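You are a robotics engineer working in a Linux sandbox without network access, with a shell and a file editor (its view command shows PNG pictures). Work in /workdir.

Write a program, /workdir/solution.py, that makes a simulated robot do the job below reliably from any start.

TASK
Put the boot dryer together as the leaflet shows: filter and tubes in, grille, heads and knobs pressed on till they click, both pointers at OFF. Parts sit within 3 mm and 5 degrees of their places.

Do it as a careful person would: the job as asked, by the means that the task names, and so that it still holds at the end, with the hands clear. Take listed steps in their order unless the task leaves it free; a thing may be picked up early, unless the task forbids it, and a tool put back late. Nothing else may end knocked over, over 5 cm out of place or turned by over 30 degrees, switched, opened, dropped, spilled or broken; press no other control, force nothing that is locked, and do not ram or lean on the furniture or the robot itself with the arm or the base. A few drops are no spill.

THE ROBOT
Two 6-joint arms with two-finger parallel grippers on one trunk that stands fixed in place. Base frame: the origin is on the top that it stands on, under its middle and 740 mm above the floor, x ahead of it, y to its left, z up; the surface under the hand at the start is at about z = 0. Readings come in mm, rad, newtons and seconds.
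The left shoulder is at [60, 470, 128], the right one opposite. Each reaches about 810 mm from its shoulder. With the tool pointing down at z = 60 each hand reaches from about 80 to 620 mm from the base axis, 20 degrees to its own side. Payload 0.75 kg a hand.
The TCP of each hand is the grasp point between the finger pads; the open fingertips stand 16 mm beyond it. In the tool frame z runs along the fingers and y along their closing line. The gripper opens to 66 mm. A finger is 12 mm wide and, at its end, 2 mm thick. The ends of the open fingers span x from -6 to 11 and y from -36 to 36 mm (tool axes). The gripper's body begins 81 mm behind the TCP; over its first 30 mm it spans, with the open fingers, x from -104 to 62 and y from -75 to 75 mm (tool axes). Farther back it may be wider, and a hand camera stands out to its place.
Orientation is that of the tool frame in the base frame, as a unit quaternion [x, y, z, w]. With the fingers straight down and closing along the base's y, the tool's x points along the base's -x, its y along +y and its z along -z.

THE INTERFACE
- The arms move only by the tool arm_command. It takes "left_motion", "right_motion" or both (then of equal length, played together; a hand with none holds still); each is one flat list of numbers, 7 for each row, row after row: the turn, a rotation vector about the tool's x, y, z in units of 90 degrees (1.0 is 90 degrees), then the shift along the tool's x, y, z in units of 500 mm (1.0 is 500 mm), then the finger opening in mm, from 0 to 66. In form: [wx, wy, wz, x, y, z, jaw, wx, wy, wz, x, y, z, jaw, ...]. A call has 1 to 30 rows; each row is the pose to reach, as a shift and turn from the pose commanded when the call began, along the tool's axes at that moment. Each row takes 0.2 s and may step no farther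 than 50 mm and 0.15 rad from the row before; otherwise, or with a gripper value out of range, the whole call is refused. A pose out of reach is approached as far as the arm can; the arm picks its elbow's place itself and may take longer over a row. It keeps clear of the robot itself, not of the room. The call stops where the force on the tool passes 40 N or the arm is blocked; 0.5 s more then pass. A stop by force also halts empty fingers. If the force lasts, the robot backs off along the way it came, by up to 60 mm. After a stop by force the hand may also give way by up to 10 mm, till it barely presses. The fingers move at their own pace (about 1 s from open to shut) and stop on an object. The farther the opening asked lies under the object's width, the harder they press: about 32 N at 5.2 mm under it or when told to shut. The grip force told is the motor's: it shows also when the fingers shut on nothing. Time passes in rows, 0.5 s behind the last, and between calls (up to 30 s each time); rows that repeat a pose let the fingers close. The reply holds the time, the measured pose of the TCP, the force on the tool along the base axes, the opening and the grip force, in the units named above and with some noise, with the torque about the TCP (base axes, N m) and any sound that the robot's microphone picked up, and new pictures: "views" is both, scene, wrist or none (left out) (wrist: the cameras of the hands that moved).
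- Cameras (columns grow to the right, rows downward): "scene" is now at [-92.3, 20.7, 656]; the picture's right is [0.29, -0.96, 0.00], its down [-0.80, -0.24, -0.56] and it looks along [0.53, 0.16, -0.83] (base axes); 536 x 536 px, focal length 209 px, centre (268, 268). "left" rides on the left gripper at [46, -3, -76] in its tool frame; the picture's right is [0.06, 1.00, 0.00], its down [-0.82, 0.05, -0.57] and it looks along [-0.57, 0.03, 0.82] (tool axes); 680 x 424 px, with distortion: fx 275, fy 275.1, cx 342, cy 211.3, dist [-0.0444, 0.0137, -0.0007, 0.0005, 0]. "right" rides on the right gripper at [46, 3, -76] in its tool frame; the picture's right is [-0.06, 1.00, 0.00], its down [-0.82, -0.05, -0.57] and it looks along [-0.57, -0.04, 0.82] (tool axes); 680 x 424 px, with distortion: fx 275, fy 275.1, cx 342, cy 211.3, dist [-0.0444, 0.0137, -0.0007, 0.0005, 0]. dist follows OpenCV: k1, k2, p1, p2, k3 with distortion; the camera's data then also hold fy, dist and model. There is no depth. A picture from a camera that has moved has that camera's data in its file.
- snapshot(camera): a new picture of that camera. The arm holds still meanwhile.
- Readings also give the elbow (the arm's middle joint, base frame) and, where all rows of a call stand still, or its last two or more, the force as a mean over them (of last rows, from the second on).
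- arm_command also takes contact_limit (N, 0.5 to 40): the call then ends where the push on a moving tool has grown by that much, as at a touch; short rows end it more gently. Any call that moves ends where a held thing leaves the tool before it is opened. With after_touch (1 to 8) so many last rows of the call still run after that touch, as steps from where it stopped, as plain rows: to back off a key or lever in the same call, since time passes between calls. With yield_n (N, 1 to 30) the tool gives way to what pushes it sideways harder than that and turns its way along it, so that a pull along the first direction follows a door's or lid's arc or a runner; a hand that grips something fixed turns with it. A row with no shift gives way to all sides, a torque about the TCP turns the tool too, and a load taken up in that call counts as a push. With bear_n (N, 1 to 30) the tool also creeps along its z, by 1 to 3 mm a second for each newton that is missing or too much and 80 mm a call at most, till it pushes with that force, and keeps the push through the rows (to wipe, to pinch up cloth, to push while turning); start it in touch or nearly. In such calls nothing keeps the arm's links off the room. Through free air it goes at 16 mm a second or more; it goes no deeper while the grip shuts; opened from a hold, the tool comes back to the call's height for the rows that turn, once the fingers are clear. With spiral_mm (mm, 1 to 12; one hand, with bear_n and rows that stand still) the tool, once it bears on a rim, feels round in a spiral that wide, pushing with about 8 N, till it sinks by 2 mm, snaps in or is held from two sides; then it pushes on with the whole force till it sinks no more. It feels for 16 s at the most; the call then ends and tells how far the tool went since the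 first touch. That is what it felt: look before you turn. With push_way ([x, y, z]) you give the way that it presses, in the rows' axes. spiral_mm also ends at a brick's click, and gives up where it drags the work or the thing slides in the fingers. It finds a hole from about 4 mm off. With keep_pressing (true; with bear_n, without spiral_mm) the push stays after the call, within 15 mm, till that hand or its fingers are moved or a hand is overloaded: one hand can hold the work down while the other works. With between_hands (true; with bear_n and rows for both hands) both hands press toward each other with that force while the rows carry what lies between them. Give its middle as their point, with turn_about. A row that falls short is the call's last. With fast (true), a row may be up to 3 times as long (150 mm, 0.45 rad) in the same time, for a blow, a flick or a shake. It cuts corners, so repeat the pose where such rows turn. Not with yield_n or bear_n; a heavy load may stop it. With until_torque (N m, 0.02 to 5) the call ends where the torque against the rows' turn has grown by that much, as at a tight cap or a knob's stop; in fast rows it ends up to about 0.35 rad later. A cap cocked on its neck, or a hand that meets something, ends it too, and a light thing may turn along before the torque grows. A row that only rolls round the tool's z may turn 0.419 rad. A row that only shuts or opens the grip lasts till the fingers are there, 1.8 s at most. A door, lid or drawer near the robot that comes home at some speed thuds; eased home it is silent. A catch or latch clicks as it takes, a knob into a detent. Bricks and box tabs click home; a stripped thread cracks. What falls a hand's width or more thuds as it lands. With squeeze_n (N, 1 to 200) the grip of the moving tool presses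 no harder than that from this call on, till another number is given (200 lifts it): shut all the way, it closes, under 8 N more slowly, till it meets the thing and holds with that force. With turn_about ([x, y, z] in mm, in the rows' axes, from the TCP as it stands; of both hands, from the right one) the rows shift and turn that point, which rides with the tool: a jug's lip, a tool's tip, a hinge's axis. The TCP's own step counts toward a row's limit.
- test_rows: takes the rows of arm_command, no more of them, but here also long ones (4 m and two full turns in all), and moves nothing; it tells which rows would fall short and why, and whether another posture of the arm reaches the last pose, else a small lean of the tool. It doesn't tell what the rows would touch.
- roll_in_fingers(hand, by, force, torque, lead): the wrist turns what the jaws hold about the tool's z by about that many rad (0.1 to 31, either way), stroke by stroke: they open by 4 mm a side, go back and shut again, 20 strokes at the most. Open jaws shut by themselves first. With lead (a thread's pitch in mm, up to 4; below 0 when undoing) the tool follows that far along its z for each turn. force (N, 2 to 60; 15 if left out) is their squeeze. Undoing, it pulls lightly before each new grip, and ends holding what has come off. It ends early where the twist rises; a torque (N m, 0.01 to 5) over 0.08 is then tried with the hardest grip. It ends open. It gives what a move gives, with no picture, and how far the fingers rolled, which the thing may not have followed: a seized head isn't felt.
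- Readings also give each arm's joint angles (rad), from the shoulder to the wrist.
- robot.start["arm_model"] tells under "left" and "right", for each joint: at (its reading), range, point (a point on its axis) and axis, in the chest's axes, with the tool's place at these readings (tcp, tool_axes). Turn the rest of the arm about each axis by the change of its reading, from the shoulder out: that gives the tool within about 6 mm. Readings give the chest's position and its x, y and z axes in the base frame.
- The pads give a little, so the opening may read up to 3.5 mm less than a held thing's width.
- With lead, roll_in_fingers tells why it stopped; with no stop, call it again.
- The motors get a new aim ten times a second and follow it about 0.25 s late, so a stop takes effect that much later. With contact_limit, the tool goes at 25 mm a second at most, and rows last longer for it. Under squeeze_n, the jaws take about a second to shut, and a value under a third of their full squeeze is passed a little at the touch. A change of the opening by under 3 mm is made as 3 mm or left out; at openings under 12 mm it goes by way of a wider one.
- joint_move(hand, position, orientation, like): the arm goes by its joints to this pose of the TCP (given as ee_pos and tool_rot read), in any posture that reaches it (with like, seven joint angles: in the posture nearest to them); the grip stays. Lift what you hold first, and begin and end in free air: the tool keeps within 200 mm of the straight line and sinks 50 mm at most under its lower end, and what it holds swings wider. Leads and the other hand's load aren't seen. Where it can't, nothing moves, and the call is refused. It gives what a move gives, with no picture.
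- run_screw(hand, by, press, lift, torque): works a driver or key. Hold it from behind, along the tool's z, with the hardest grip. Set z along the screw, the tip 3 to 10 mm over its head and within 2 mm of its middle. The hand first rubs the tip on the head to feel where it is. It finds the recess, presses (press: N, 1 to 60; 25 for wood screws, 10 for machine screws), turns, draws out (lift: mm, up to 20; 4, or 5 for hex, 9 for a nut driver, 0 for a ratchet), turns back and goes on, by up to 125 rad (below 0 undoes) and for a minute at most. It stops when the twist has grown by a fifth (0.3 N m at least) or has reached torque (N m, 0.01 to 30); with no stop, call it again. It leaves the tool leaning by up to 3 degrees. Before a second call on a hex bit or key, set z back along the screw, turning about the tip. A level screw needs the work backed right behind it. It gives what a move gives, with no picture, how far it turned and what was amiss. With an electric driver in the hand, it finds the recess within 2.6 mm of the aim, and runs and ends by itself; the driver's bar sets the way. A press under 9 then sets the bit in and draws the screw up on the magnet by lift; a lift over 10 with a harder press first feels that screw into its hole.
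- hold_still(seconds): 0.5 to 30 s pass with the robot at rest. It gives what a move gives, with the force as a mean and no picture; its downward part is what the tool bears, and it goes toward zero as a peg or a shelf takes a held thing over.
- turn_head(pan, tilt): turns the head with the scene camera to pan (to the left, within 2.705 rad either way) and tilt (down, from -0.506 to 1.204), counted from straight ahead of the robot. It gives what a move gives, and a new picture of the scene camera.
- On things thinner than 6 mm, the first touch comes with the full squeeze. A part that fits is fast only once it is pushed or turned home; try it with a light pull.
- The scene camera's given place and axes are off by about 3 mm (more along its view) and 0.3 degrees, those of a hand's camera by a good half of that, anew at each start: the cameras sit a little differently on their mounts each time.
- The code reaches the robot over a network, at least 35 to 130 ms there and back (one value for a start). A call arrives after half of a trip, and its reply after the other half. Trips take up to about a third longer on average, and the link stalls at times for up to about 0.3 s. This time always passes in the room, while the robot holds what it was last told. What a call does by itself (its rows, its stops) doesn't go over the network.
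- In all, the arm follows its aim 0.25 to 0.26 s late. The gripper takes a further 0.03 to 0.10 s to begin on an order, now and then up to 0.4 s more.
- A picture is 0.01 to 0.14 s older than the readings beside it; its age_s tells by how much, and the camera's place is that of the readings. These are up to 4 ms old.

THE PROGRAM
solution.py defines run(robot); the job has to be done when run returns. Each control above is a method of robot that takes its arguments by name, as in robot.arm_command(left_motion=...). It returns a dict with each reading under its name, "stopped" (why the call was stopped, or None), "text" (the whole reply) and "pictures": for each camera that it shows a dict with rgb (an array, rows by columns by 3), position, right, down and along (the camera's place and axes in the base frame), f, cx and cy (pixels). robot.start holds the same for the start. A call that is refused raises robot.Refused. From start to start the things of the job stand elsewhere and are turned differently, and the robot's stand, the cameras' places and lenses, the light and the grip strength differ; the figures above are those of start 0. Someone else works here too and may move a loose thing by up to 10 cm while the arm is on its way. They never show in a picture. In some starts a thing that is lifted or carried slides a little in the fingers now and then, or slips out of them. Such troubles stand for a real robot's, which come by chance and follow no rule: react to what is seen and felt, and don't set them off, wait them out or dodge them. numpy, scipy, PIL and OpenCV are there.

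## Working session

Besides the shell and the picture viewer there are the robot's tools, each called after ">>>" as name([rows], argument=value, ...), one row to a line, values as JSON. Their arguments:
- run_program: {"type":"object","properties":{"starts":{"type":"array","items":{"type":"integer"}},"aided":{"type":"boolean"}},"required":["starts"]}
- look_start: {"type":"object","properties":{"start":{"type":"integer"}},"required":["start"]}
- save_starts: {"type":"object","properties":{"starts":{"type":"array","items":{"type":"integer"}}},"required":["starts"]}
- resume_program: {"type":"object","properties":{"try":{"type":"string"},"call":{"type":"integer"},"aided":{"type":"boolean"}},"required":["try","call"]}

Start 0 reads:
clock: 0.0
left_ee_pos: [302.2, 183.5, 288.4]
left_tool_rot: [0.002, 1.0, 0.006, -0.004]
left_contact_force: [-0.1, -0.4, 0.4]
left_moment: [0.0, 0.02, 0.02]
left_finger_gap: 66.0
left_gripper_force: 0.0
left_joint angles: [0.869, 0.089, 0.0, 1.258, 0.0, 1.81, 0.866]
left_elbow: [115.0, 404.2, 421.8]
right_ee_pos: [345.8, -72.2, 237.6]
right_tool_rot: [-0.002, 1.0, -0.007, -0.005]
right_contact_force: [0.6, 0.1, 0.7]
right_moment: [0.01, -0.01, -0.03]
right_finger_gap: 66.0
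right_gripper_force: 0.1
right_joint angles: [0.948, 0.539, 0.0, 0.752, 0.0, 1.869, 0.944]
right_elbow: [179.9, -302.9, 354.9]
chest position: [-0.1, -0.0, 128.0]
chest axes: [[1.0, 0.0, 0.0], [0.0, 1.0, 0.0], [0.0, 0.0, 1.0]]
head pan, tilt: [0.297, 0.983]
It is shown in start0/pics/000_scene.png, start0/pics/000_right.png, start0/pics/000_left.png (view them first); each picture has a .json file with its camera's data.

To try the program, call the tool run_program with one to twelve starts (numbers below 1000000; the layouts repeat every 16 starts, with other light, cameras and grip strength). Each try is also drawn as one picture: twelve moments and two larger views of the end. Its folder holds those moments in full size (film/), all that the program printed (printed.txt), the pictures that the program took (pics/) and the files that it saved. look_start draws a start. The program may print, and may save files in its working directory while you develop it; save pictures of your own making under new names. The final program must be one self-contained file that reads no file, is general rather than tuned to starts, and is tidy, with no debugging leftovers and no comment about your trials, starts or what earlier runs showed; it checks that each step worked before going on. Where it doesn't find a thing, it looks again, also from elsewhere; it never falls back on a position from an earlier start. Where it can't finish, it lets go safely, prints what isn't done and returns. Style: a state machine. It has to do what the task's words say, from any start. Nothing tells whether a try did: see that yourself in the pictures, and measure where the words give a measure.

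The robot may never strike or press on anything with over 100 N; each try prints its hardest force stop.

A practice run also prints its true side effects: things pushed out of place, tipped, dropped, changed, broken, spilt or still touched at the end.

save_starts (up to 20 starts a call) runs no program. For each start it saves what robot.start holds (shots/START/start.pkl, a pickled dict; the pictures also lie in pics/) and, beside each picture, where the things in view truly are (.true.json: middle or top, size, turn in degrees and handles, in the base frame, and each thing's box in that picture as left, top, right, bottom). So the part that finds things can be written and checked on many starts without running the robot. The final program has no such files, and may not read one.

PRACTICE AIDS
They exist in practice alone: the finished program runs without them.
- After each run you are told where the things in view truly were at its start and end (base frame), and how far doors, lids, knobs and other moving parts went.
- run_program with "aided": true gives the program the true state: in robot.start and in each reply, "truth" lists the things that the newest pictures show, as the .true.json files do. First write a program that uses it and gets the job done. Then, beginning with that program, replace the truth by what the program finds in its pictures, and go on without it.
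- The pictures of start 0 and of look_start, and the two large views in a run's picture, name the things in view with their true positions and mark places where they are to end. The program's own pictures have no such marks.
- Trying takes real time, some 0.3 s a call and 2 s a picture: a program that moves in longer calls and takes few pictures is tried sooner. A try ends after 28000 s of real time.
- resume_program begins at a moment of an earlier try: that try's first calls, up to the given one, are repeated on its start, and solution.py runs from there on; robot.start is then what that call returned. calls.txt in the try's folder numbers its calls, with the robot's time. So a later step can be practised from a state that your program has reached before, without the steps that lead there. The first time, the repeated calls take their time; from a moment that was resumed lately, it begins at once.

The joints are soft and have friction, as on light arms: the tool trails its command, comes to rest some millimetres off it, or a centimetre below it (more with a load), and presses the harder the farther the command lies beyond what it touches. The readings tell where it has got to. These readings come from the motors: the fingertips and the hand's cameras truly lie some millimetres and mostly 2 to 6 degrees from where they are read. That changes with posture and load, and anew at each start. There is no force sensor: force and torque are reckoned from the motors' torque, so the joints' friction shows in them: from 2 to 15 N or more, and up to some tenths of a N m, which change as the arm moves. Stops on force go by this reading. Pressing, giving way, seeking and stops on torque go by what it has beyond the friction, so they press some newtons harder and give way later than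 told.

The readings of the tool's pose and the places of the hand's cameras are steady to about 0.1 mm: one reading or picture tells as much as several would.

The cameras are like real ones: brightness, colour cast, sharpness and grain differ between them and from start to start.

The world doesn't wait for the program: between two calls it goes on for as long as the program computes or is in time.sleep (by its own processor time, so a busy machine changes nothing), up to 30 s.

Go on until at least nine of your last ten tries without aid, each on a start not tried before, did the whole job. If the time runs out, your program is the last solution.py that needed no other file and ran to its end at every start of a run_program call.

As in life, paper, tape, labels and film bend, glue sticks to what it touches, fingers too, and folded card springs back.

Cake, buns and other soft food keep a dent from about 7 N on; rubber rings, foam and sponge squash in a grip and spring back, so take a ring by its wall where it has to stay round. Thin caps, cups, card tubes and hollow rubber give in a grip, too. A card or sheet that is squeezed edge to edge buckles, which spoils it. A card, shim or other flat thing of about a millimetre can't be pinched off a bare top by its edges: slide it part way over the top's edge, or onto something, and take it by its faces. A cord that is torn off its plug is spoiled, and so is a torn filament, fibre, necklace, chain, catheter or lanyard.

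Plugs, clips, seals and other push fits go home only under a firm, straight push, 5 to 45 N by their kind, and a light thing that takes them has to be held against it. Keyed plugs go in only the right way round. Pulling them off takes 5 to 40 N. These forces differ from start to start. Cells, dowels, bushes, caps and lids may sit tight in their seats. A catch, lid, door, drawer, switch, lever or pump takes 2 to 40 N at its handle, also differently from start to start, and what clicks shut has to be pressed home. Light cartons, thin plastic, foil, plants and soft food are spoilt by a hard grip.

```bash
cd /workdir; ls -laR . | head -60; nproc; free -g; python3 -V; pip list 2>/dev/null
```

```text
.:
total 16
drwxr-xr-x  4 agent agent 4096 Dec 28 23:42 .
drwxr-xr-x 22 root  root  4096 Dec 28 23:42 ..
drwxr-xr-x  2 agent agent 4096 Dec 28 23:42 pics
drwxr-xr-x  3 agent agent 4096 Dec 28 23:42 start0

./pics:
total 8
drwxr-xr-x 2 agent agent 4096 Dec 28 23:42 .
drwxr-xr-x 4 agent agent 4096 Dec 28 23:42 ..

./start0:
total 12
drwxr-xr-x 3 agent agent 4096 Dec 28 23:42 .
drwxr-xr-x 4 agent agent 4096 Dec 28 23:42 ..
drwxr-xr-x 2 agent agent 4096 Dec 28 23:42 pics

./start0/pics:
total 1324
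drwxr-xr-x 2 agent agent   4096 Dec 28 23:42 .
drwxr-xr-x 3 agent agent   4096 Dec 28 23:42 ..
-rw-r--r-- 1 agent agent    274 Jan  1  1970 000_left.json
-rw-r--r-- 1 agent agent 428669 Jan  1  1970 000_left.png
-rw-r--r-- 1 agent agent    275 Jan  1  1970 000_right.json
-rw-r--r-- 1 agent agent 378005 Jan  1  1970 000_right.png
-rw-r--r-- 1 agent agent    193 Jan  1  1970 000_scene.json
-rw-r--r-- 1 agent agent 524165 Jan  1  1970 000_scene.png
2
               total        used        free      shared  buff/cache   available
Mem:               3           0           3           0           0           3
Swap:              0           0           0
Python 3.13.15
```

View /workdir/start0/pics/000_scene.png

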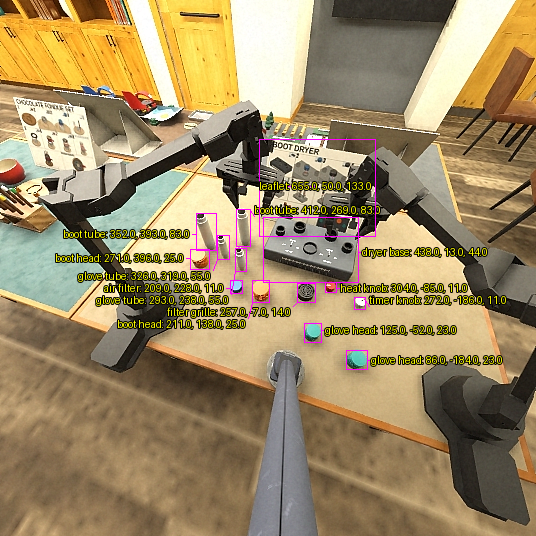

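View /workdir/start0/pics/000_right.png

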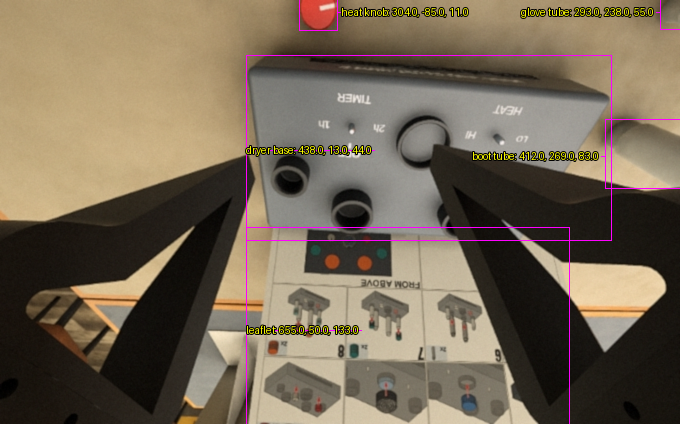

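View /workdir/start0/pics/000_left.png

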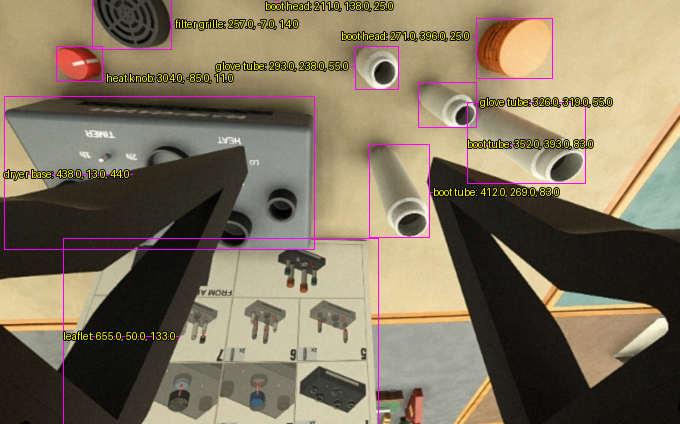

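>>> save_starts(starts=[0,1,2,3,4,5,6,7,8,9,10,11,12,13,14,15])

```text
shots/0: start.pkl, pics/000_scene.true.json, pics/000_right.true.json, pics/000_left.true.json
shots/1: start.pkl, pics/000_scene.true.json, pics/000_right.true.json, pics/000_left.true.json
shots/2: start.pkl, pics/000_scene.true.json, pics/000_right.true.json, pics/000_left.true.json
shots/3: start.pkl, pics/000_scene.true.json, pics/000_right.true.json, pics/000_left.true.json
shots/4: start.pkl, pics/000_scene.true.json, pics/000_right.true.json, pics/000_left.true.json
shots/5: start.pkl, pics/000_scene.true.json, pics/000_right.true.json, pics/000_left.true.json
shots/6: start.pkl, pics/000_scene.true.json, pics/000_right.true.json, pics/000_left.true.json
shots/7: start.pkl, pics/000_scene.true.json, pics/000_right.true.json, pics/000_left.true.json
shots/8: start.pkl, pics/000_scene.true.json, pics/000_right.true.json, pics/000_left.true.json
shots/9: start.pkl, pics/000_scene.true.json, pics/000_right.true.json, pics/000_left.true.json
shots/10: start.pkl, pics/000_scene.true.json, pics/000_right.true.json, pics/000_left.true.json
shots/11: start.pkl, pics/000_scene.true.json, pics/000_right.true.json, pics/000_left.true.json
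shots/12: start.pkl, pics/000_scene.true.json, pics/000_right.true.json, pics/000_left.true.json
shots/13: start.pkl, pics/000_scene.true.json, pics/000_right.true.json, pics/000_left.true.json
shots/14: start.pkl, pics/000_scene.true.json, pics/000_right.true.json, pics/000_left.true.json
shots/15: start.pkl, pics/000_scene.true.json, pics/000_right.true.json, pics/000_left.true.json
```

```bash
cd /workdir; cat start0/pics/*.json; python3 -c "
import numpy, scipy, cv2, PIL; print(numpy.__version__, scipy.__version__, cv2.__version__, PIL.__version__)"; python3 -c "import matplotlib" ; python3 -c "import sklearn"; python3 -c "import torch"; which gcc g++ cc
```

```text
{"position": [256.0, 180.6, 364.0], "right": [-0.0558, 0.9984, 0.0121], "down": [0.8229, 0.0391, 0.5668], "along": [0.5654, 0.0416, -0.8238], "f": 275.0, "cx": 342.0, "cy": 211.3, "fy": 275.1, "dist": [-0.0444, 0.0137, -0.0007, 0.0005, 0], "model": "radial", "age_s": 0.028}{"position": [299.9, -68.0, 315.0], "right": [0.0576, 0.9982, -0.0161], "down": [0.824, -0.0384, 0.5653], "along": [0.5636, -0.0458, -0.8248], "f": 275.0, "cx": 342.0, "cy": 211.3, "fy": 275.1, "dist": [-0.0444, 0.0137, -0.0007, 0.0005, 0], "model": "radial", "age_s": 0.046}{"position": [-92.3, 20.7, 656.0], "right": [0.2921, -0.9564, 0.0], "down": [-0.7955, -0.243, -0.5551], "along": [0.5309, 0.1622, -0.8318], "f": 209.2, "cx": 268.0, "cy": 268.0, "age_s": 0.056}2.3.5 1.16.1 4.12.0 12.3.0Traceback (most recent call last):
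  File "<string>", line 1, in <module>
    import matplotlib
ModuleNotFoundError: No module named 'matplotlib'
Traceback (most recent call last):
  File "<string>", line 1, in <module>
    import sklearn
ModuleNotFoundError: No module named 'sklearn'
Traceback (most recent call last):
  File "<string>", line 1, in <module>
    import torch
ModuleNotFoundError: No module named 'torch'
which: no gcc in (/usr/local/sbin:/usr/local/bin:/usr/sbin:/usr/bin:/sbin:/bin)
which: no g++ in (/usr/local/sbin:/usr/local/bin:/usr/sbin:/usr/bin:/sbin:/bin)
which: no cc in (/usr/local/sbin:/usr/local/bin:/usr/sbin:/usr/bin:/sbin:/bin)
```

```bash
cd /workdir; ls shots/0 shots/0/pics; cat shots/0/pics/000_scene.true.json; echo; python3 -c "
import pickle
s=pickle.load(open('shots/0/start.pkl','rb'))
for k,v in s.items():
    if k=='pictures':
        for c,p in v.items():
            print(c,{a:(b if a!='rgb' else b.shape) for a,b in p.items()})
    else: print(k,repr(v))
"
```

```text
shots/0:
pics
start.pkl

shots/0/pics:
000_left.json
000_left.png
000_left.true.json
000_right.json
000_right.png
000_right.true.json
000_scene.json
000_scene.png
000_scene.true.json
{"time_s": 0.0, "things": [{"name": "dryer base", "centre": [438.0, 13.0, 44.0], "size": [320.0, 180.0, 88.0], "yaw": -92.0, "tilt": 0, "foot_top_z": [0.0, 88.0], "box": [263, 217, 358, 282]}, {"name": "air filter", "centre": [209.0, 228.0, 11.0], "size": [42.0, 42.0, 22.0], "yaw": 125.0, "tilt": 0, "foot_top_z": [0.0, 22.0], "box": [230, 280, 242, 293]}, {"name": "boot tube", "centre": [352.0, 393.0, 83.0], "size": [40.0, 40.0, 165.0], "yaw": 51.0, "tilt": 0, "foot_top_z": [0.0, 165.0], "box": [196, 213, 216, 250]}, {"name": "boot tube", "centre": [412.0, 269.0, 83.0], "size": [40.0, 40.0, 165.0], "yaw": 98.0, "tilt": 0, "foot_top_z":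 [0.0, 165.0], "box": [236, 209, 250, 246]}, {"name": "glove tube", "centre": [326.0, 319.0, 55.0], "size": [31.0, 31.0, 110.0], "yaw": -92.0, "tilt": 0, "foot_top_z": [0.0, 110.0], "box": [217, 235, 229, 259]}, {"name": "glove tube", "centre": [293.0, 238.0, 55.0], "size": [31.0, 31.0, 110.0], "yaw": -90.0, "tilt": 0, "foot_top_z": [0.0, 110.0], "box": [235, 248, 246, 271]}, {"name": "filter grille", "centre": [257.0, -7.0, 14.0], "size": [58.0, 58.0, 27.0], "yaw": -120.0, "tilt": 0, "foot_top_z": [0.0, 27.0], "box": [297, 283, 315, 302]}, {"name": "heat knob", "centre": [304.0, -85.0, 11.0], "size": [32.0, 32.0, 21.0], "yaw": 12.0, "tilt": 0, "foot_top_z": [0.0, 21.0], "box": [325, 282, 336, 292]}, {"name": "timer knob", "centre": [272.0, -186.0, 11.0], "size": [32.0, 32.0, 21.0], "yaw": -135.0, "tilt": 0, "foot_top_z": [0.0, 21.0], "box": [354, 297, 365, 309]}, {"name": "boot head", "centre": [211.0, 138.0, 25.0], "size": [54.0, 54.0, 50.0], "yaw": -123.0, "tilt": 0, "foot_top_z": [0.0, 50.0], "box": [252, 280, 269, 302]}, {"name": "boot head", "centre": [271.0, 396.0, 25.0], "size": [54.0, 54.0, 50.0], "yaw": 120.0, "tilt": 0, "foot_top_z": [0.0, 50.0], "box": [190, 249, 209, 269]}, {"name": "glove head", "centre": [86.0, -184.0, 23.0], "size": [42.0, 42.0, 46.0], "yaw": 52.0, "tilt": 0, "foot_top_z": [0.0, 46.0], "box": [346, 350, 367, 369]}, {"name": "glove head", "centre": [125.0, -52.0, 23.0], "size": [42.0, 42.0, 46.0], "yaw": 101.0, "tilt": 0, "foot_top_z": [0.0, 46.0], "box": [304, 323, 321, 342]}, {"name": "leaflet", "centre": [655.0, 50.0, 133.0], "size": [420.0, 193.0, 265.0], "yaw": -92.0, "tilt": 0, "foot_top_z": [0.0, 265.0], "box": [259, 139, 375, 236]}]}
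stopped None
text 'clock: 0.0\nleft_ee_pos: [302.2, 183.5, 288.4]\nleft_tool_rot: [0.002, 1.0, 0.006, -0.004]\nleft_contact_force: [-0.1, -0.4, 0.4]\nleft_moment: [0.0, 0.02, 0.02]\nleft_finger_gap: 66.0\nleft_gripper_force: 0.0\nleft_joint angles: [0.869, 0.089, 0.0, 1.258, 0.0, 1.81, 0.866]\nleft_elbow: [115.0, 404.2, 421.8]\nright_ee_pos: [345.8, -72.2, 237.6]\nright_tool_rot: [-0.002, 1.0, -0.007, -0.005]\nright_contact_force: [0.6, 0.1, 0.7]\nright_moment: [0.01, -0.01, -0.03]\nright_finger_gap: 66.0\nright_gripper_force: 0.1\nright_joint angles: [0.948, 0.539, 0.0, 0.752, 0.0, 1.869, 0.944]\nright_elbow: [179.9, -302.9, 354.9]\nchest position: [-0.1, -0.0, 128.0]\nchest axes: [[1.0, 0.0, 0.0], [0.0, 1.0, 0.0], [0.0, 0.0, 1.0]]\nhead pan, tilt: [0.297, 0.983]'
clock 0.0
left_ee_pos [302.2, 183.5, 288.4]
left_tool_rot [0.002, 1.0, 0.006, -0.004]
left_contact_force [-0.1, -0.4, 0.4]
left_moment [0.0, 0.02, 0.02]
left_finger_gap 66.0
left_gripper_force 0.0
left_joint angles [0.869, 0.089, 0.0, 1.258, 0.0, 1.81, 0.866]
left_elbow [115.0, 404.2, 421.8]
right_ee_pos [345.8, -72.2, 237.6]
right_tool_rot [-0.002, 1.0, -0.007, -0.005]
right_contact_force [0.6, 0.1, 0.7]
right_moment [0.01, -0.01, -0.03]
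right_finger_gap 66.0
right_gripper_force 0.1
right_joint angles [0.948, 0.539, 0.0, 0.752, 0.0, 1.869, 0.944]
right_elbow [179.9, -302.9, 354.9]
chest position [-0.1, -0.0, 128.0]
chest axes [[1.0, 0.0, 0.0], [0.0, 1.0, 0.0], [0.0, 0.0, 1.0]]
head pan, tilt [0.297, 0.983]
scene {'position': array([-92.3,  20.7, 656. ]), 'right': array([ 0.2921, -0.9564,  0.    ]), 'down': array([-0.7955, -0.243 , -0.5551]), 'along': array([ 0.5309,  0.1622, -0.8318]), 'f': 209.2, 'cx': 268.0, 'cy': 268.0, 'age_s': 0.056, 'rgb': (536, 536, 3)}
right {'position': array([299.9, -68. , 315. ]), 'right': array([ 0.0576,  0.9982, -0.0161]), 'down': array([ 0.824 , -0.0384,  0.5653]), 'along': array([ 0.5636, -0.0458, -0.8248]), 'f': 275.0, 'cx': 342.0, 'cy': 211.3, 'fy': 275.1, 'dist': array([-0.0444,  0.0137, -0.0007,  0.0005,  0.    ]), 'model': 'radial', 'age_s': 0.046, 'rgb': (424, 680, 3)}
left {'position': array([256. , 180.6, 364. ]), 'right': array([-0.0558,  0.9984,  0.0121]), 'down': array([0.8229, 0.0391, 0.5668]), 'along': array([ 0.5654,  0.0416, -0.8238]), 'f': 275.0, 'cx': 342.0, 'cy': 211.3, 'fy': 275.1, 'dist': array([-0.0444,  0.0137, -0.0007,  0.0005,  0.    ]), 'model': 'radial', 'age_s': 0.028, 'rgb': (424, 680, 3)}
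arm_model {'left': {'at': [0.86935, 0.08831, 0.0, 1.25856, -0.00052, 1.8106, 0.86533], 'range': [[-3.05433, 3.05433], [-1.81514, 1.22173], [0.0, 0.0], [0.03491, 3.10669], [-3.05433, 3.05433], [-1.8326, 2.19911], [-3.05433, 3.05433]], 'point': [[60.0, 470.0, -48.0], [60.0, 470.0, 0.0], [60.0, 470.0, 0.0], [115.3, 404.5, 293.6], [241.2, 255.5, 338.0], [304.1, 181.0, 360.2], [303.1, 182.3, 255.5]], 'axis': [[0.0, 0.0, -1.0], [0.7639, 0.6453, 0.0], [0.0, 0.0, 0.0], [0.7639, 0.6453, 0.0], [-0.6292, 0.7449, -0.2221], [0.7639, 0.6454, 0.0004], [0.0098, -0.0123, 0.9999]], 'slides': [False, False, False, False, False, False, False], 'tcp': [302.2, 183.5, 160.5], 'tool_axes': [[-1.0, 0.0031, 0.0091], [0.0032, 0.9999, 0.0123], [-0.009, 0.0123, -0.9999]]}, 'right': {'at': [0.94771, 0.53948, 0.0, 0.75241, 0.00087, 1.86855, 0.94422], 'range': [[-3.05433, 3.05433], [-1.81514, 1.22173], [0.0, 0.0], [0.03491, 3.10669], [-3.05433, 3.05433], [-1.8326, 2.19911], [-3.05433, 3.05433]], 'point': [[60.0, -470.0, -48.0], [60.0, -470.0, 0.0], [60.0, -470.0, 0.0], [179.7, -303.4, 226.8], [292.0, -147.2, 281.9], [348.1, -69.2, 309.4], [346.8, -70.7, 204.7]], 'axis': [[0.0, 0.0, 1.0], [-0.812, 0.5836, 0.0], [0.0, 0.0, 0.0], [-0.812, 0.5836, 0.0], [0.561, 0.7807, 0.2754], [-0.8122, 0.5834, 0.0008], [-0.0117, -0.0148, -0.9998]], 'slides': [False, False, False, False, False, False, False], 'tcp': [345.8, -72.1, 109.7], 'tool_axes': [[-0.9999, -0.0028, 0.0109], [-0.003, 0.9999, -0.0148], [-0.0109, -0.0148, -0.9998]]}}
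```

>>> look_start(start=1)

```text
clock: 0.0
left_ee_pos: [310.0, 409.9, 319.3]
left_tool_rot: [-0.001, 1.0, 0.001, -0.005]
left_contact_force: [-0.4, 0.5, 0.6]
left_moment: [0.01, 0.01, -0.03]
left_finger_gap: 66.0
left_gripper_force: 0.0
left_joint angles: [0.234, -0.288, 0.0, 1.566, 0.002, 1.874, 0.236]
left_elbow: [32.9, 476.0, 433.0]
right_ee_pos: [300.9, -470.1, 324.9]
right_tool_rot: [0.0, 1.0, -0.001, -0.006]
right_contact_force: [0.8, 0.0, 0.3]
right_moment: [0.03, 0.02, 0.05]
right_finger_gap: 66.0
right_gripper_force: 0.0
right_joint angles: [0.002, -0.333, 0.0, 1.587, -0.003, 1.901, 0.0]
right_elbow: [17.9, -469.9, 430.9]
chest position: [0.1, -0.1, 128.0]
chest axes: [[1.0, 0.0, 0.0], [0.0, 1.0, 0.0], [0.0, 0.0, 1.0]]
head pan, tilt: [0.421, 1.127]
pictures: runs/002_start1/pics/000_scene.png, runs/002_start1/pics/000_right.png, runs/002_start1/pics/000_left.png
```

```bash
cd /workdir; python3 -c "
import json,glob,pickle
for i in range(16):
    t=json.load(open(f'shots/{i}/pics/000_scene.true.json'))
    s=pickle.load(open(f'shots/{i}/start.pkl','rb'))
    print('---',i,s['left_ee_pos'],s['right_ee_pos'],s['head pan, tilt'],s['scene']['position'],s['scene']['f'],s['scene']['rgb'].shape,s['left']['f'], s['arm_model']['left']['point'][1])
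    for o in t['things']: print('  ',o['name'],o['centre'],o['size'],o['yaw'],o['tilt'],{k:v for k,v in o.items() if k not in('name','centre','size','yaw','tilt','foot_top_z','box')})
"
python3 -c "
import cv2,numpy as np
for k in range(4):
    ims=[cv2.imread(f'shots/{i}/pics/000_scene.png') for i in range(4*k,4*k+4)]
    ims=[cv2.resize(i,(804,804),interpolation=cv2.INTER_CUBIC) for i in ims]
    cv2.imwrite(f'/tmp/m{k}.png',np.vstack([np.hstack(ims[:2]),np.hstack(ims[2:])]))
"
```

```text
Traceback (most recent call last):
  File "<string>", line 6, in <module>
    print('---',i,s['left_ee_pos'],s['right_ee_pos'],s['head pan, tilt'],s['scene']['position'],s['scene']['f'],s['scene']['rgb'].shape,s['left']['f'], s['arm_model']['left']['point'][1])
                                                                         ~^^^^^^^^^
KeyError: 'scene'
```

```bash
cd /workdir; python3 -c "
import json,glob,pickle
for i in range(16):
    t=json.load(open(f'shots/{i}/pics/000_scene.true.json'))
    s=pickle.load(open(f'shots/{i}/start.pkl','rb')); p=s['pictures']
    print('---',i,s['left_ee_pos'],s['right_ee_pos'],s['head pan, tilt'],p['scene']['position'],p['scene']['f'],p['scene']['rgb'].shape,p['left']['f'],p['right']['f'], s['arm_model']['left']['point'][1])
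    print('  ','; '.join(f\"{o['name']} {[int(v) for v in o['centre'][:2]]} {int(o['yaw'])}\" for o in t['things']))
    if i<4: print({o['name']:o['size'] for o in t['things']})
"

```

```text
--- 0 [302.2, 183.5, 288.4] [345.8, -72.2, 237.6] [0.297, 0.983] [-92.3  20.7 656. ] 209.2 (536, 536, 3) 275.0 275.0 [60.0, 470.0, 0.0]
   dryer base [438, 13] -92; air filter [209, 228] 125; boot tube [352, 393] 51; boot tube [412, 269] 98; glove tube [326, 319] -92; glove tube [293, 238] -90; filter grille [257, -7] -120; heat knob [304, -85] 12; timer knob [272, -186] -135; boot head [211, 138] -123; boot head [271, 396] 120; glove head [86, -184] 52; glove head [125, -52] 101; leaflet [655, 50] -92
{'dryer base': [320.0, 180.0, 88.0], 'air filter': [42.0, 42.0, 22.0], 'boot tube': [40.0, 40.0, 165.0], 'glove tube': [31.0, 31.0, 110.0], 'filter grille': [58.0, 58.0, 27.0], 'heat knob': [32.0, 32.0, 21.0], 'timer knob': [32.0, 32.0, 21.0], 'boot head': [54.0, 54.0, 50.0], 'glove head': [42.0, 42.0, 46.0], 'leaflet': [420.0, 193.0, 265.0]}
--- 1 [310.0, 409.9, 319.3] [300.9, -470.1, 324.9] [0.421, 1.127] [-104.2   25.   646.4] 256.6 (536, 536, 3) 275.0 275.0 [60.0, 470.0, 0.0]
   dryer base [260, 55] -135; air filter [266, 369] -117; boot tube [366, 536] 61; boot tube [461, 244] 43; glove tube [417, 341] 66; glove tube [365, 308] -159; filter grille [114, 152] -44; heat knob [-31, 212] -61; timer knob [-78, 147] -2; boot head [185, 308] -52; boot head [246, 496] -4; glove head [-59, -147] 107; glove head [51, 252] 26; leaflet [531, -461] 45
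{'dryer base': [320.0, 180.0, 88.0], 'air filter': [42.0, 42.0, 22.0], 'boot tube': [40.0, 40.0, 165.0], 'glove tube': [31.0, 31.0, 110.0], 'filter grille': [58.0, 58.0, 27.0], 'heat knob': [32.0, 32.0, 21.0], 'timer knob': [32.0, 32.0, 21.0], 'boot head': [54.0, 54.0, 50.0], 'glove head': [42.0, 42.0, 46.0], 'leaflet': [420.0, 193.0, 265.0]}
--- 2 [331.8, 253.8, 240.1] [288.6, -9.8, 239.8] [0.131, 1.004] [-91.2   9.1 654.4] 207.9 (536, 536, 3) 275.0 275.0 [60.0, 470.0, 0.0]
   dryer base [441, 57] -86; air filter [182, 279] 13; boot tube [374, 430] -67; boot tube [498, 292] -99; glove tube [363, 337] -31; glove tube [412, 275] -64; filter grille [123, 61] 107; heat knob [287, -127] 146; timer knob [143, -41] 176; boot head [287, 102] -26; boot head [249, 402] 57; glove head [261, -199] 70; glove head [246, 25] 88; leaflet [670, 43] -89
{'dryer base': [320.0, 180.0, 88.0], 'air filter': [42.0, 42.0, 22.0], 'boot tube': [40.0, 40.0, 165.0], 'glove tube': [31.0, 31.0, 110.0], 'filter grille': [58.0, 58.0, 27.0], 'heat knob': [32.0, 32.0, 21.0], 'timer knob': [32.0, 32.0, 21.0], 'boot head': [54.0, 54.0, 50.0], 'glove head': [42.0, 42.0, 46.0], 'leaflet': [420.0, 193.0, 265.0]}
--- 3 [397.0, 429.1, 291.0] [396.3, -470.6, 284.7] [0.291, 1.04] [-95.8  19.3 651.9] 249.5 (536, 536, 3) 275.0 275.0 [60.0, 470.0, 0.0]
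   dryer base [409, 42] -90; air filter [273, 184] 108; boot tube [197, 471] -168; boot tube [403, 245] -102; glove tube [293, 434] 82; glove tube [366, 322] -41; filter grille [257, 58] 30; heat knob [254, -43] -75; timer knob [202, -159] -122; boot head [155, 211] -72; boot head [254, 303] -47; glove head [172, -240] -52; glove head [160, 13] -77; leaflet [641, 123] -96
{'dryer base': [320.0, 180.0, 88.0], 'air filter': [42.0, 42.0, 22.0], 'boot tube': [40.0, 40.0, 165.0], 'glove tube': [31.0, 31.0, 110.0], 'filter grille': [58.0, 58.0, 27.0], 'heat knob': [32.0, 32.0, 21.0], 'timer knob': [32.0, 32.0, 21.0], 'boot head': [54.0, 54.0, 50.0], 'glove head': [42.0, 42.0, 46.0], 'leaflet': [420.0, 193.0, 265.0]}
--- 4 [351.9, 223.8, 239.3] [345.1, -73.7, 238.1] [0.244, 1.038] [-94.8  16.2 652.1] 275.6 (536, 536, 3) 275.0 275.0 [60.0, 470.0, 0.0]
   dryer base [432, 11] -84; air filter [133, 246] 25; boot tube [294, 461] 109; boot tube [522, 313] 80; glove tube [364, 336] 16; glove tube [287, 258] -5; filter grille [180, 57] -147; heat knob [230, -156] -29; timer knob [230, -260] 176; boot head [279, 168] -91; boot head [217, 318] 156; glove head [49, -157] -119; glove head [227, -31] 169; leaflet [658, -47] -89
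--- 5 [311.5, 165.8, 240.1] [334.4, -113.2, 239.6] [0.197, 1.059] [-95.5  12.9 650.7] 264.9 (536, 536, 3) 275.0 275.0 [60.0, 470.0, 0.0]
   dryer base [407, 2] 92; air filter [194, 235] -54; boot tube [217, 364] 97; boot tube [406, 273] 121; glove tube [259, 282] 87; glove tube [223, 150] 145; filter grille [241, 43] 14; heat knob [167, -105] -76; timer knob [234, -127] -162; boot head [144, -26] -56; boot head [101, 256] -42; glove head [116, -216] 177; glove head [235, -66] 10; leaflet [622, -57] -88
--- 6 [403.7, 334.3, 239.3] [346.6, -69.4, 238.2] [0.288, 0.948] [-90.1  20.7 658.5] 236.6 (536, 536, 3) 275.0 275.0 [60.0, 470.0, 0.0]
   dryer base [431, 46] -90; air filter [236, 188] -54; boot tube [315, 479] -80; boot tube [380, 303] -79; glove tube [268, 329] 137; glove tube [166, 188] 46; filter grille [254, 37] -111; heat knob [121, 26] 163; timer knob [163, -108] 40; boot head [129, 108] -120; boot head [157, 315] -49; glove head [262, -178] -118; glove head [276, -93] -62; leaflet [641, 70] -89
--- 7 [264.3, 369.7, 330.3] [301.0, -469.7, 325.2] [0.382, 1.08] [-100.1   24.   649.5] 229.0 (536, 536, 3) 275.0 275.0 [60.0, 470.0, 0.0]
   dryer base [253, 66] -128; air filter [294, 334] 39; boot tube [543, 462] 177; boot tube [422, 223] -154; glove tube [357, 264] 74; glove tube [363, 371] 85; filter grille [130, 242] -138; heat knob [32, 93] -176; timer knob [-25, 202] 143; boot head [189, 297] -124; boot head [350, 492] -144; glove head [-95, 146] -128; glove head [52, 182] -133; leaflet [531, -461] 45
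--- 8 [253.3, 388.2, 327.6] [395.2, -471.3, 203.4] [0.182, 1.03] [-93.3  12.2 652.7] 261.6 (536, 536, 3) 275.0 275.0 [60.0, 470.0, 0.0]
   dryer base [372, 100] -82; air filter [63, 226] -128; boot tube [258, 341] -145; boot tube [433, 339] 18; glove tube [324, 438] -67; glove tube [364, 355] -80; filter grille [81, 70] -91; heat knob [121, -49] -71; timer knob [215, -61] 21; boot head [212, 236] -80; boot head [215, 316] -2; glove head [215, -221] -143; glove head [201, 136] 172
--- 9 [420.7, 356.0, 239.6] [288.7, -13.2, 238.0] [0.133, 1.065] [-95.1   8.7 650.4] 228.9 (536, 536, 3) 275.0 275.0 [60.0, 470.0, 0.0]
   dryer base [427, 27] -98; air filter [194, 76] 176; boot tube [364, 387] -152; boot tube [416, 240] -72; glove tube [253, 294] -70; glove tube [348, 282] -71; filter grille [155, -18] -79; heat knob [265, -21] 128; timer knob [205, -139] 139; boot head [142, 148] -170; boot head [168, 289] 115; glove head [70, -222] -59; glove head [273, 70] -12; leaflet [662, 65] -92
--- 10 [286.7, 339.8, 325.1] [395.0, -470.4, 203.5] [0.215, 1.0] [-92.   14.8 654.8] 255.4 (536, 536, 3) 275.0 275.0 [60.0, 470.0, 0.0]
   dryer base [361, 88] -91; air filter [44, 193] 8; boot tube [287, 490] 126; boot tube [431, 310] 124; glove tube [333, 415] -91; glove tube [206, 264] -89; filter grille [195, 85] -93; heat knob [185, -43] -52; timer knob [277, -158] -28; boot head [107, 108] -142; boot head [214, 357] 176; glove head [245, -269] -48; glove head [117, -21] -156; leaflet [587, 140] -92
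--- 11 [355.9, 335.2, 306.2] [350.0, -50.5, 237.8] [0.269, 0.939] [-89.3  19.5 659.2] 204.3 (536, 536, 3) 275.0 275.0 [60.0, 470.0, 0.0]
   dryer base [435, 41] -100; air filter [257, 196] -16; boot tube [486, 402] -114; boot tube [397, 272] -14; glove tube [332, 343] -9; glove tube [268, 310] -44; filter grille [264, 108] -76; heat knob [272, -133] -27; timer knob [171, -140] 95; boot head [164, 160] -172; boot head [88, 272] -77; glove head [127, -63] -115; glove head [197, -31] -84; leaflet [669, 61] -89
--- 12 [369.7, 387.8, 276.8] [396.5, -469.9, 272.3] [0.267, 1.084] [-98.   17.  649.2] 234.2 (536, 536, 3) 275.0 275.0 [60.0, 470.0, 0.0]
   dryer base [403, 96] -95; air filter [240, 314] -125; boot tube [353, 488] 89; boot tube [363, 372] 179; glove tube [249, 434] 59; glove tube [395, 303] -60; filter grille [221, 23] -174; heat knob [254, -57] -79; timer knob [201, -166] -8; boot head [159, 192] -106; boot head [165, 367] 157; glove head [291, -165] -143; glove head [118, -1] 138; leaflet [626, 99] -91
--- 13 [332.0, 306.1, 265.9] [287.5, -33.9, 276.6] [0.157, 0.99] [-90.6  11.  655.5] 273.2 (536, 536, 3) 275.0 275.0 [60.0, 470.0, 0.0]
   dryer base [431, 14] -89; air filter [199, 273] -50; boot tube [429, 462] -173; boot tube [422, 335] -27; glove tube [291, 298] -25; glove tube [455, 231] -130; filter grille [181, 90] -15; heat knob [216, -137] 64; timer knob [285, -102] -114; boot head [283, 102] 77; boot head [221, 374] -83; glove head [227, -246] -126; glove head [285, -19] -126; leaflet [664, -4] -90
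--- 14 [306.5, 324.2, 301.8] [395.7, -471.0, 203.7] [0.284, 1.075] [-97.8  18.2 649.8] 253.4 (536, 536, 3) 275.0 275.0 [60.0, 470.0, 0.0]
   dryer base [400, 113] -91; air filter [146, 269] -97; boot tube [339, 413] 56; boot tube [449, 338] 1; glove tube [271, 383] 73; glove tube [227, 198] 58; filter grille [256, 80] 88; heat knob [98, -40] 77; timer knob [165, -117] -167; boot head [78, 184] -8; boot head [35, 273] -93; glove head [214, -53] 14; glove head [124, 84] -157; leaflet [621, 84] -92
--- 15 [379.0, 312.5, 239.6] [339.8, -95.0, 238.0] [0.11, 0.941] [-87.3   8.1 659.1] 245.1 (536, 536, 3) 275.0 275.0 [60.0, 470.0, 0.0]
   dryer base [412, 18] -90; air filter [317, 239] -54; boot tube [469, 414] -72; boot tube [470, 285] 84; glove tube [310, 327] 49; glove tube [408, 250] -84; filter grille [261, 33] -78; heat knob [122, 28] 43; timer knob [187, -72] 17; boot head [201, 144] -74; boot head [73, 276] -114; glove head [79, -169] 164; glove head [263, -63] -139; leaflet [652, 142] -87
```

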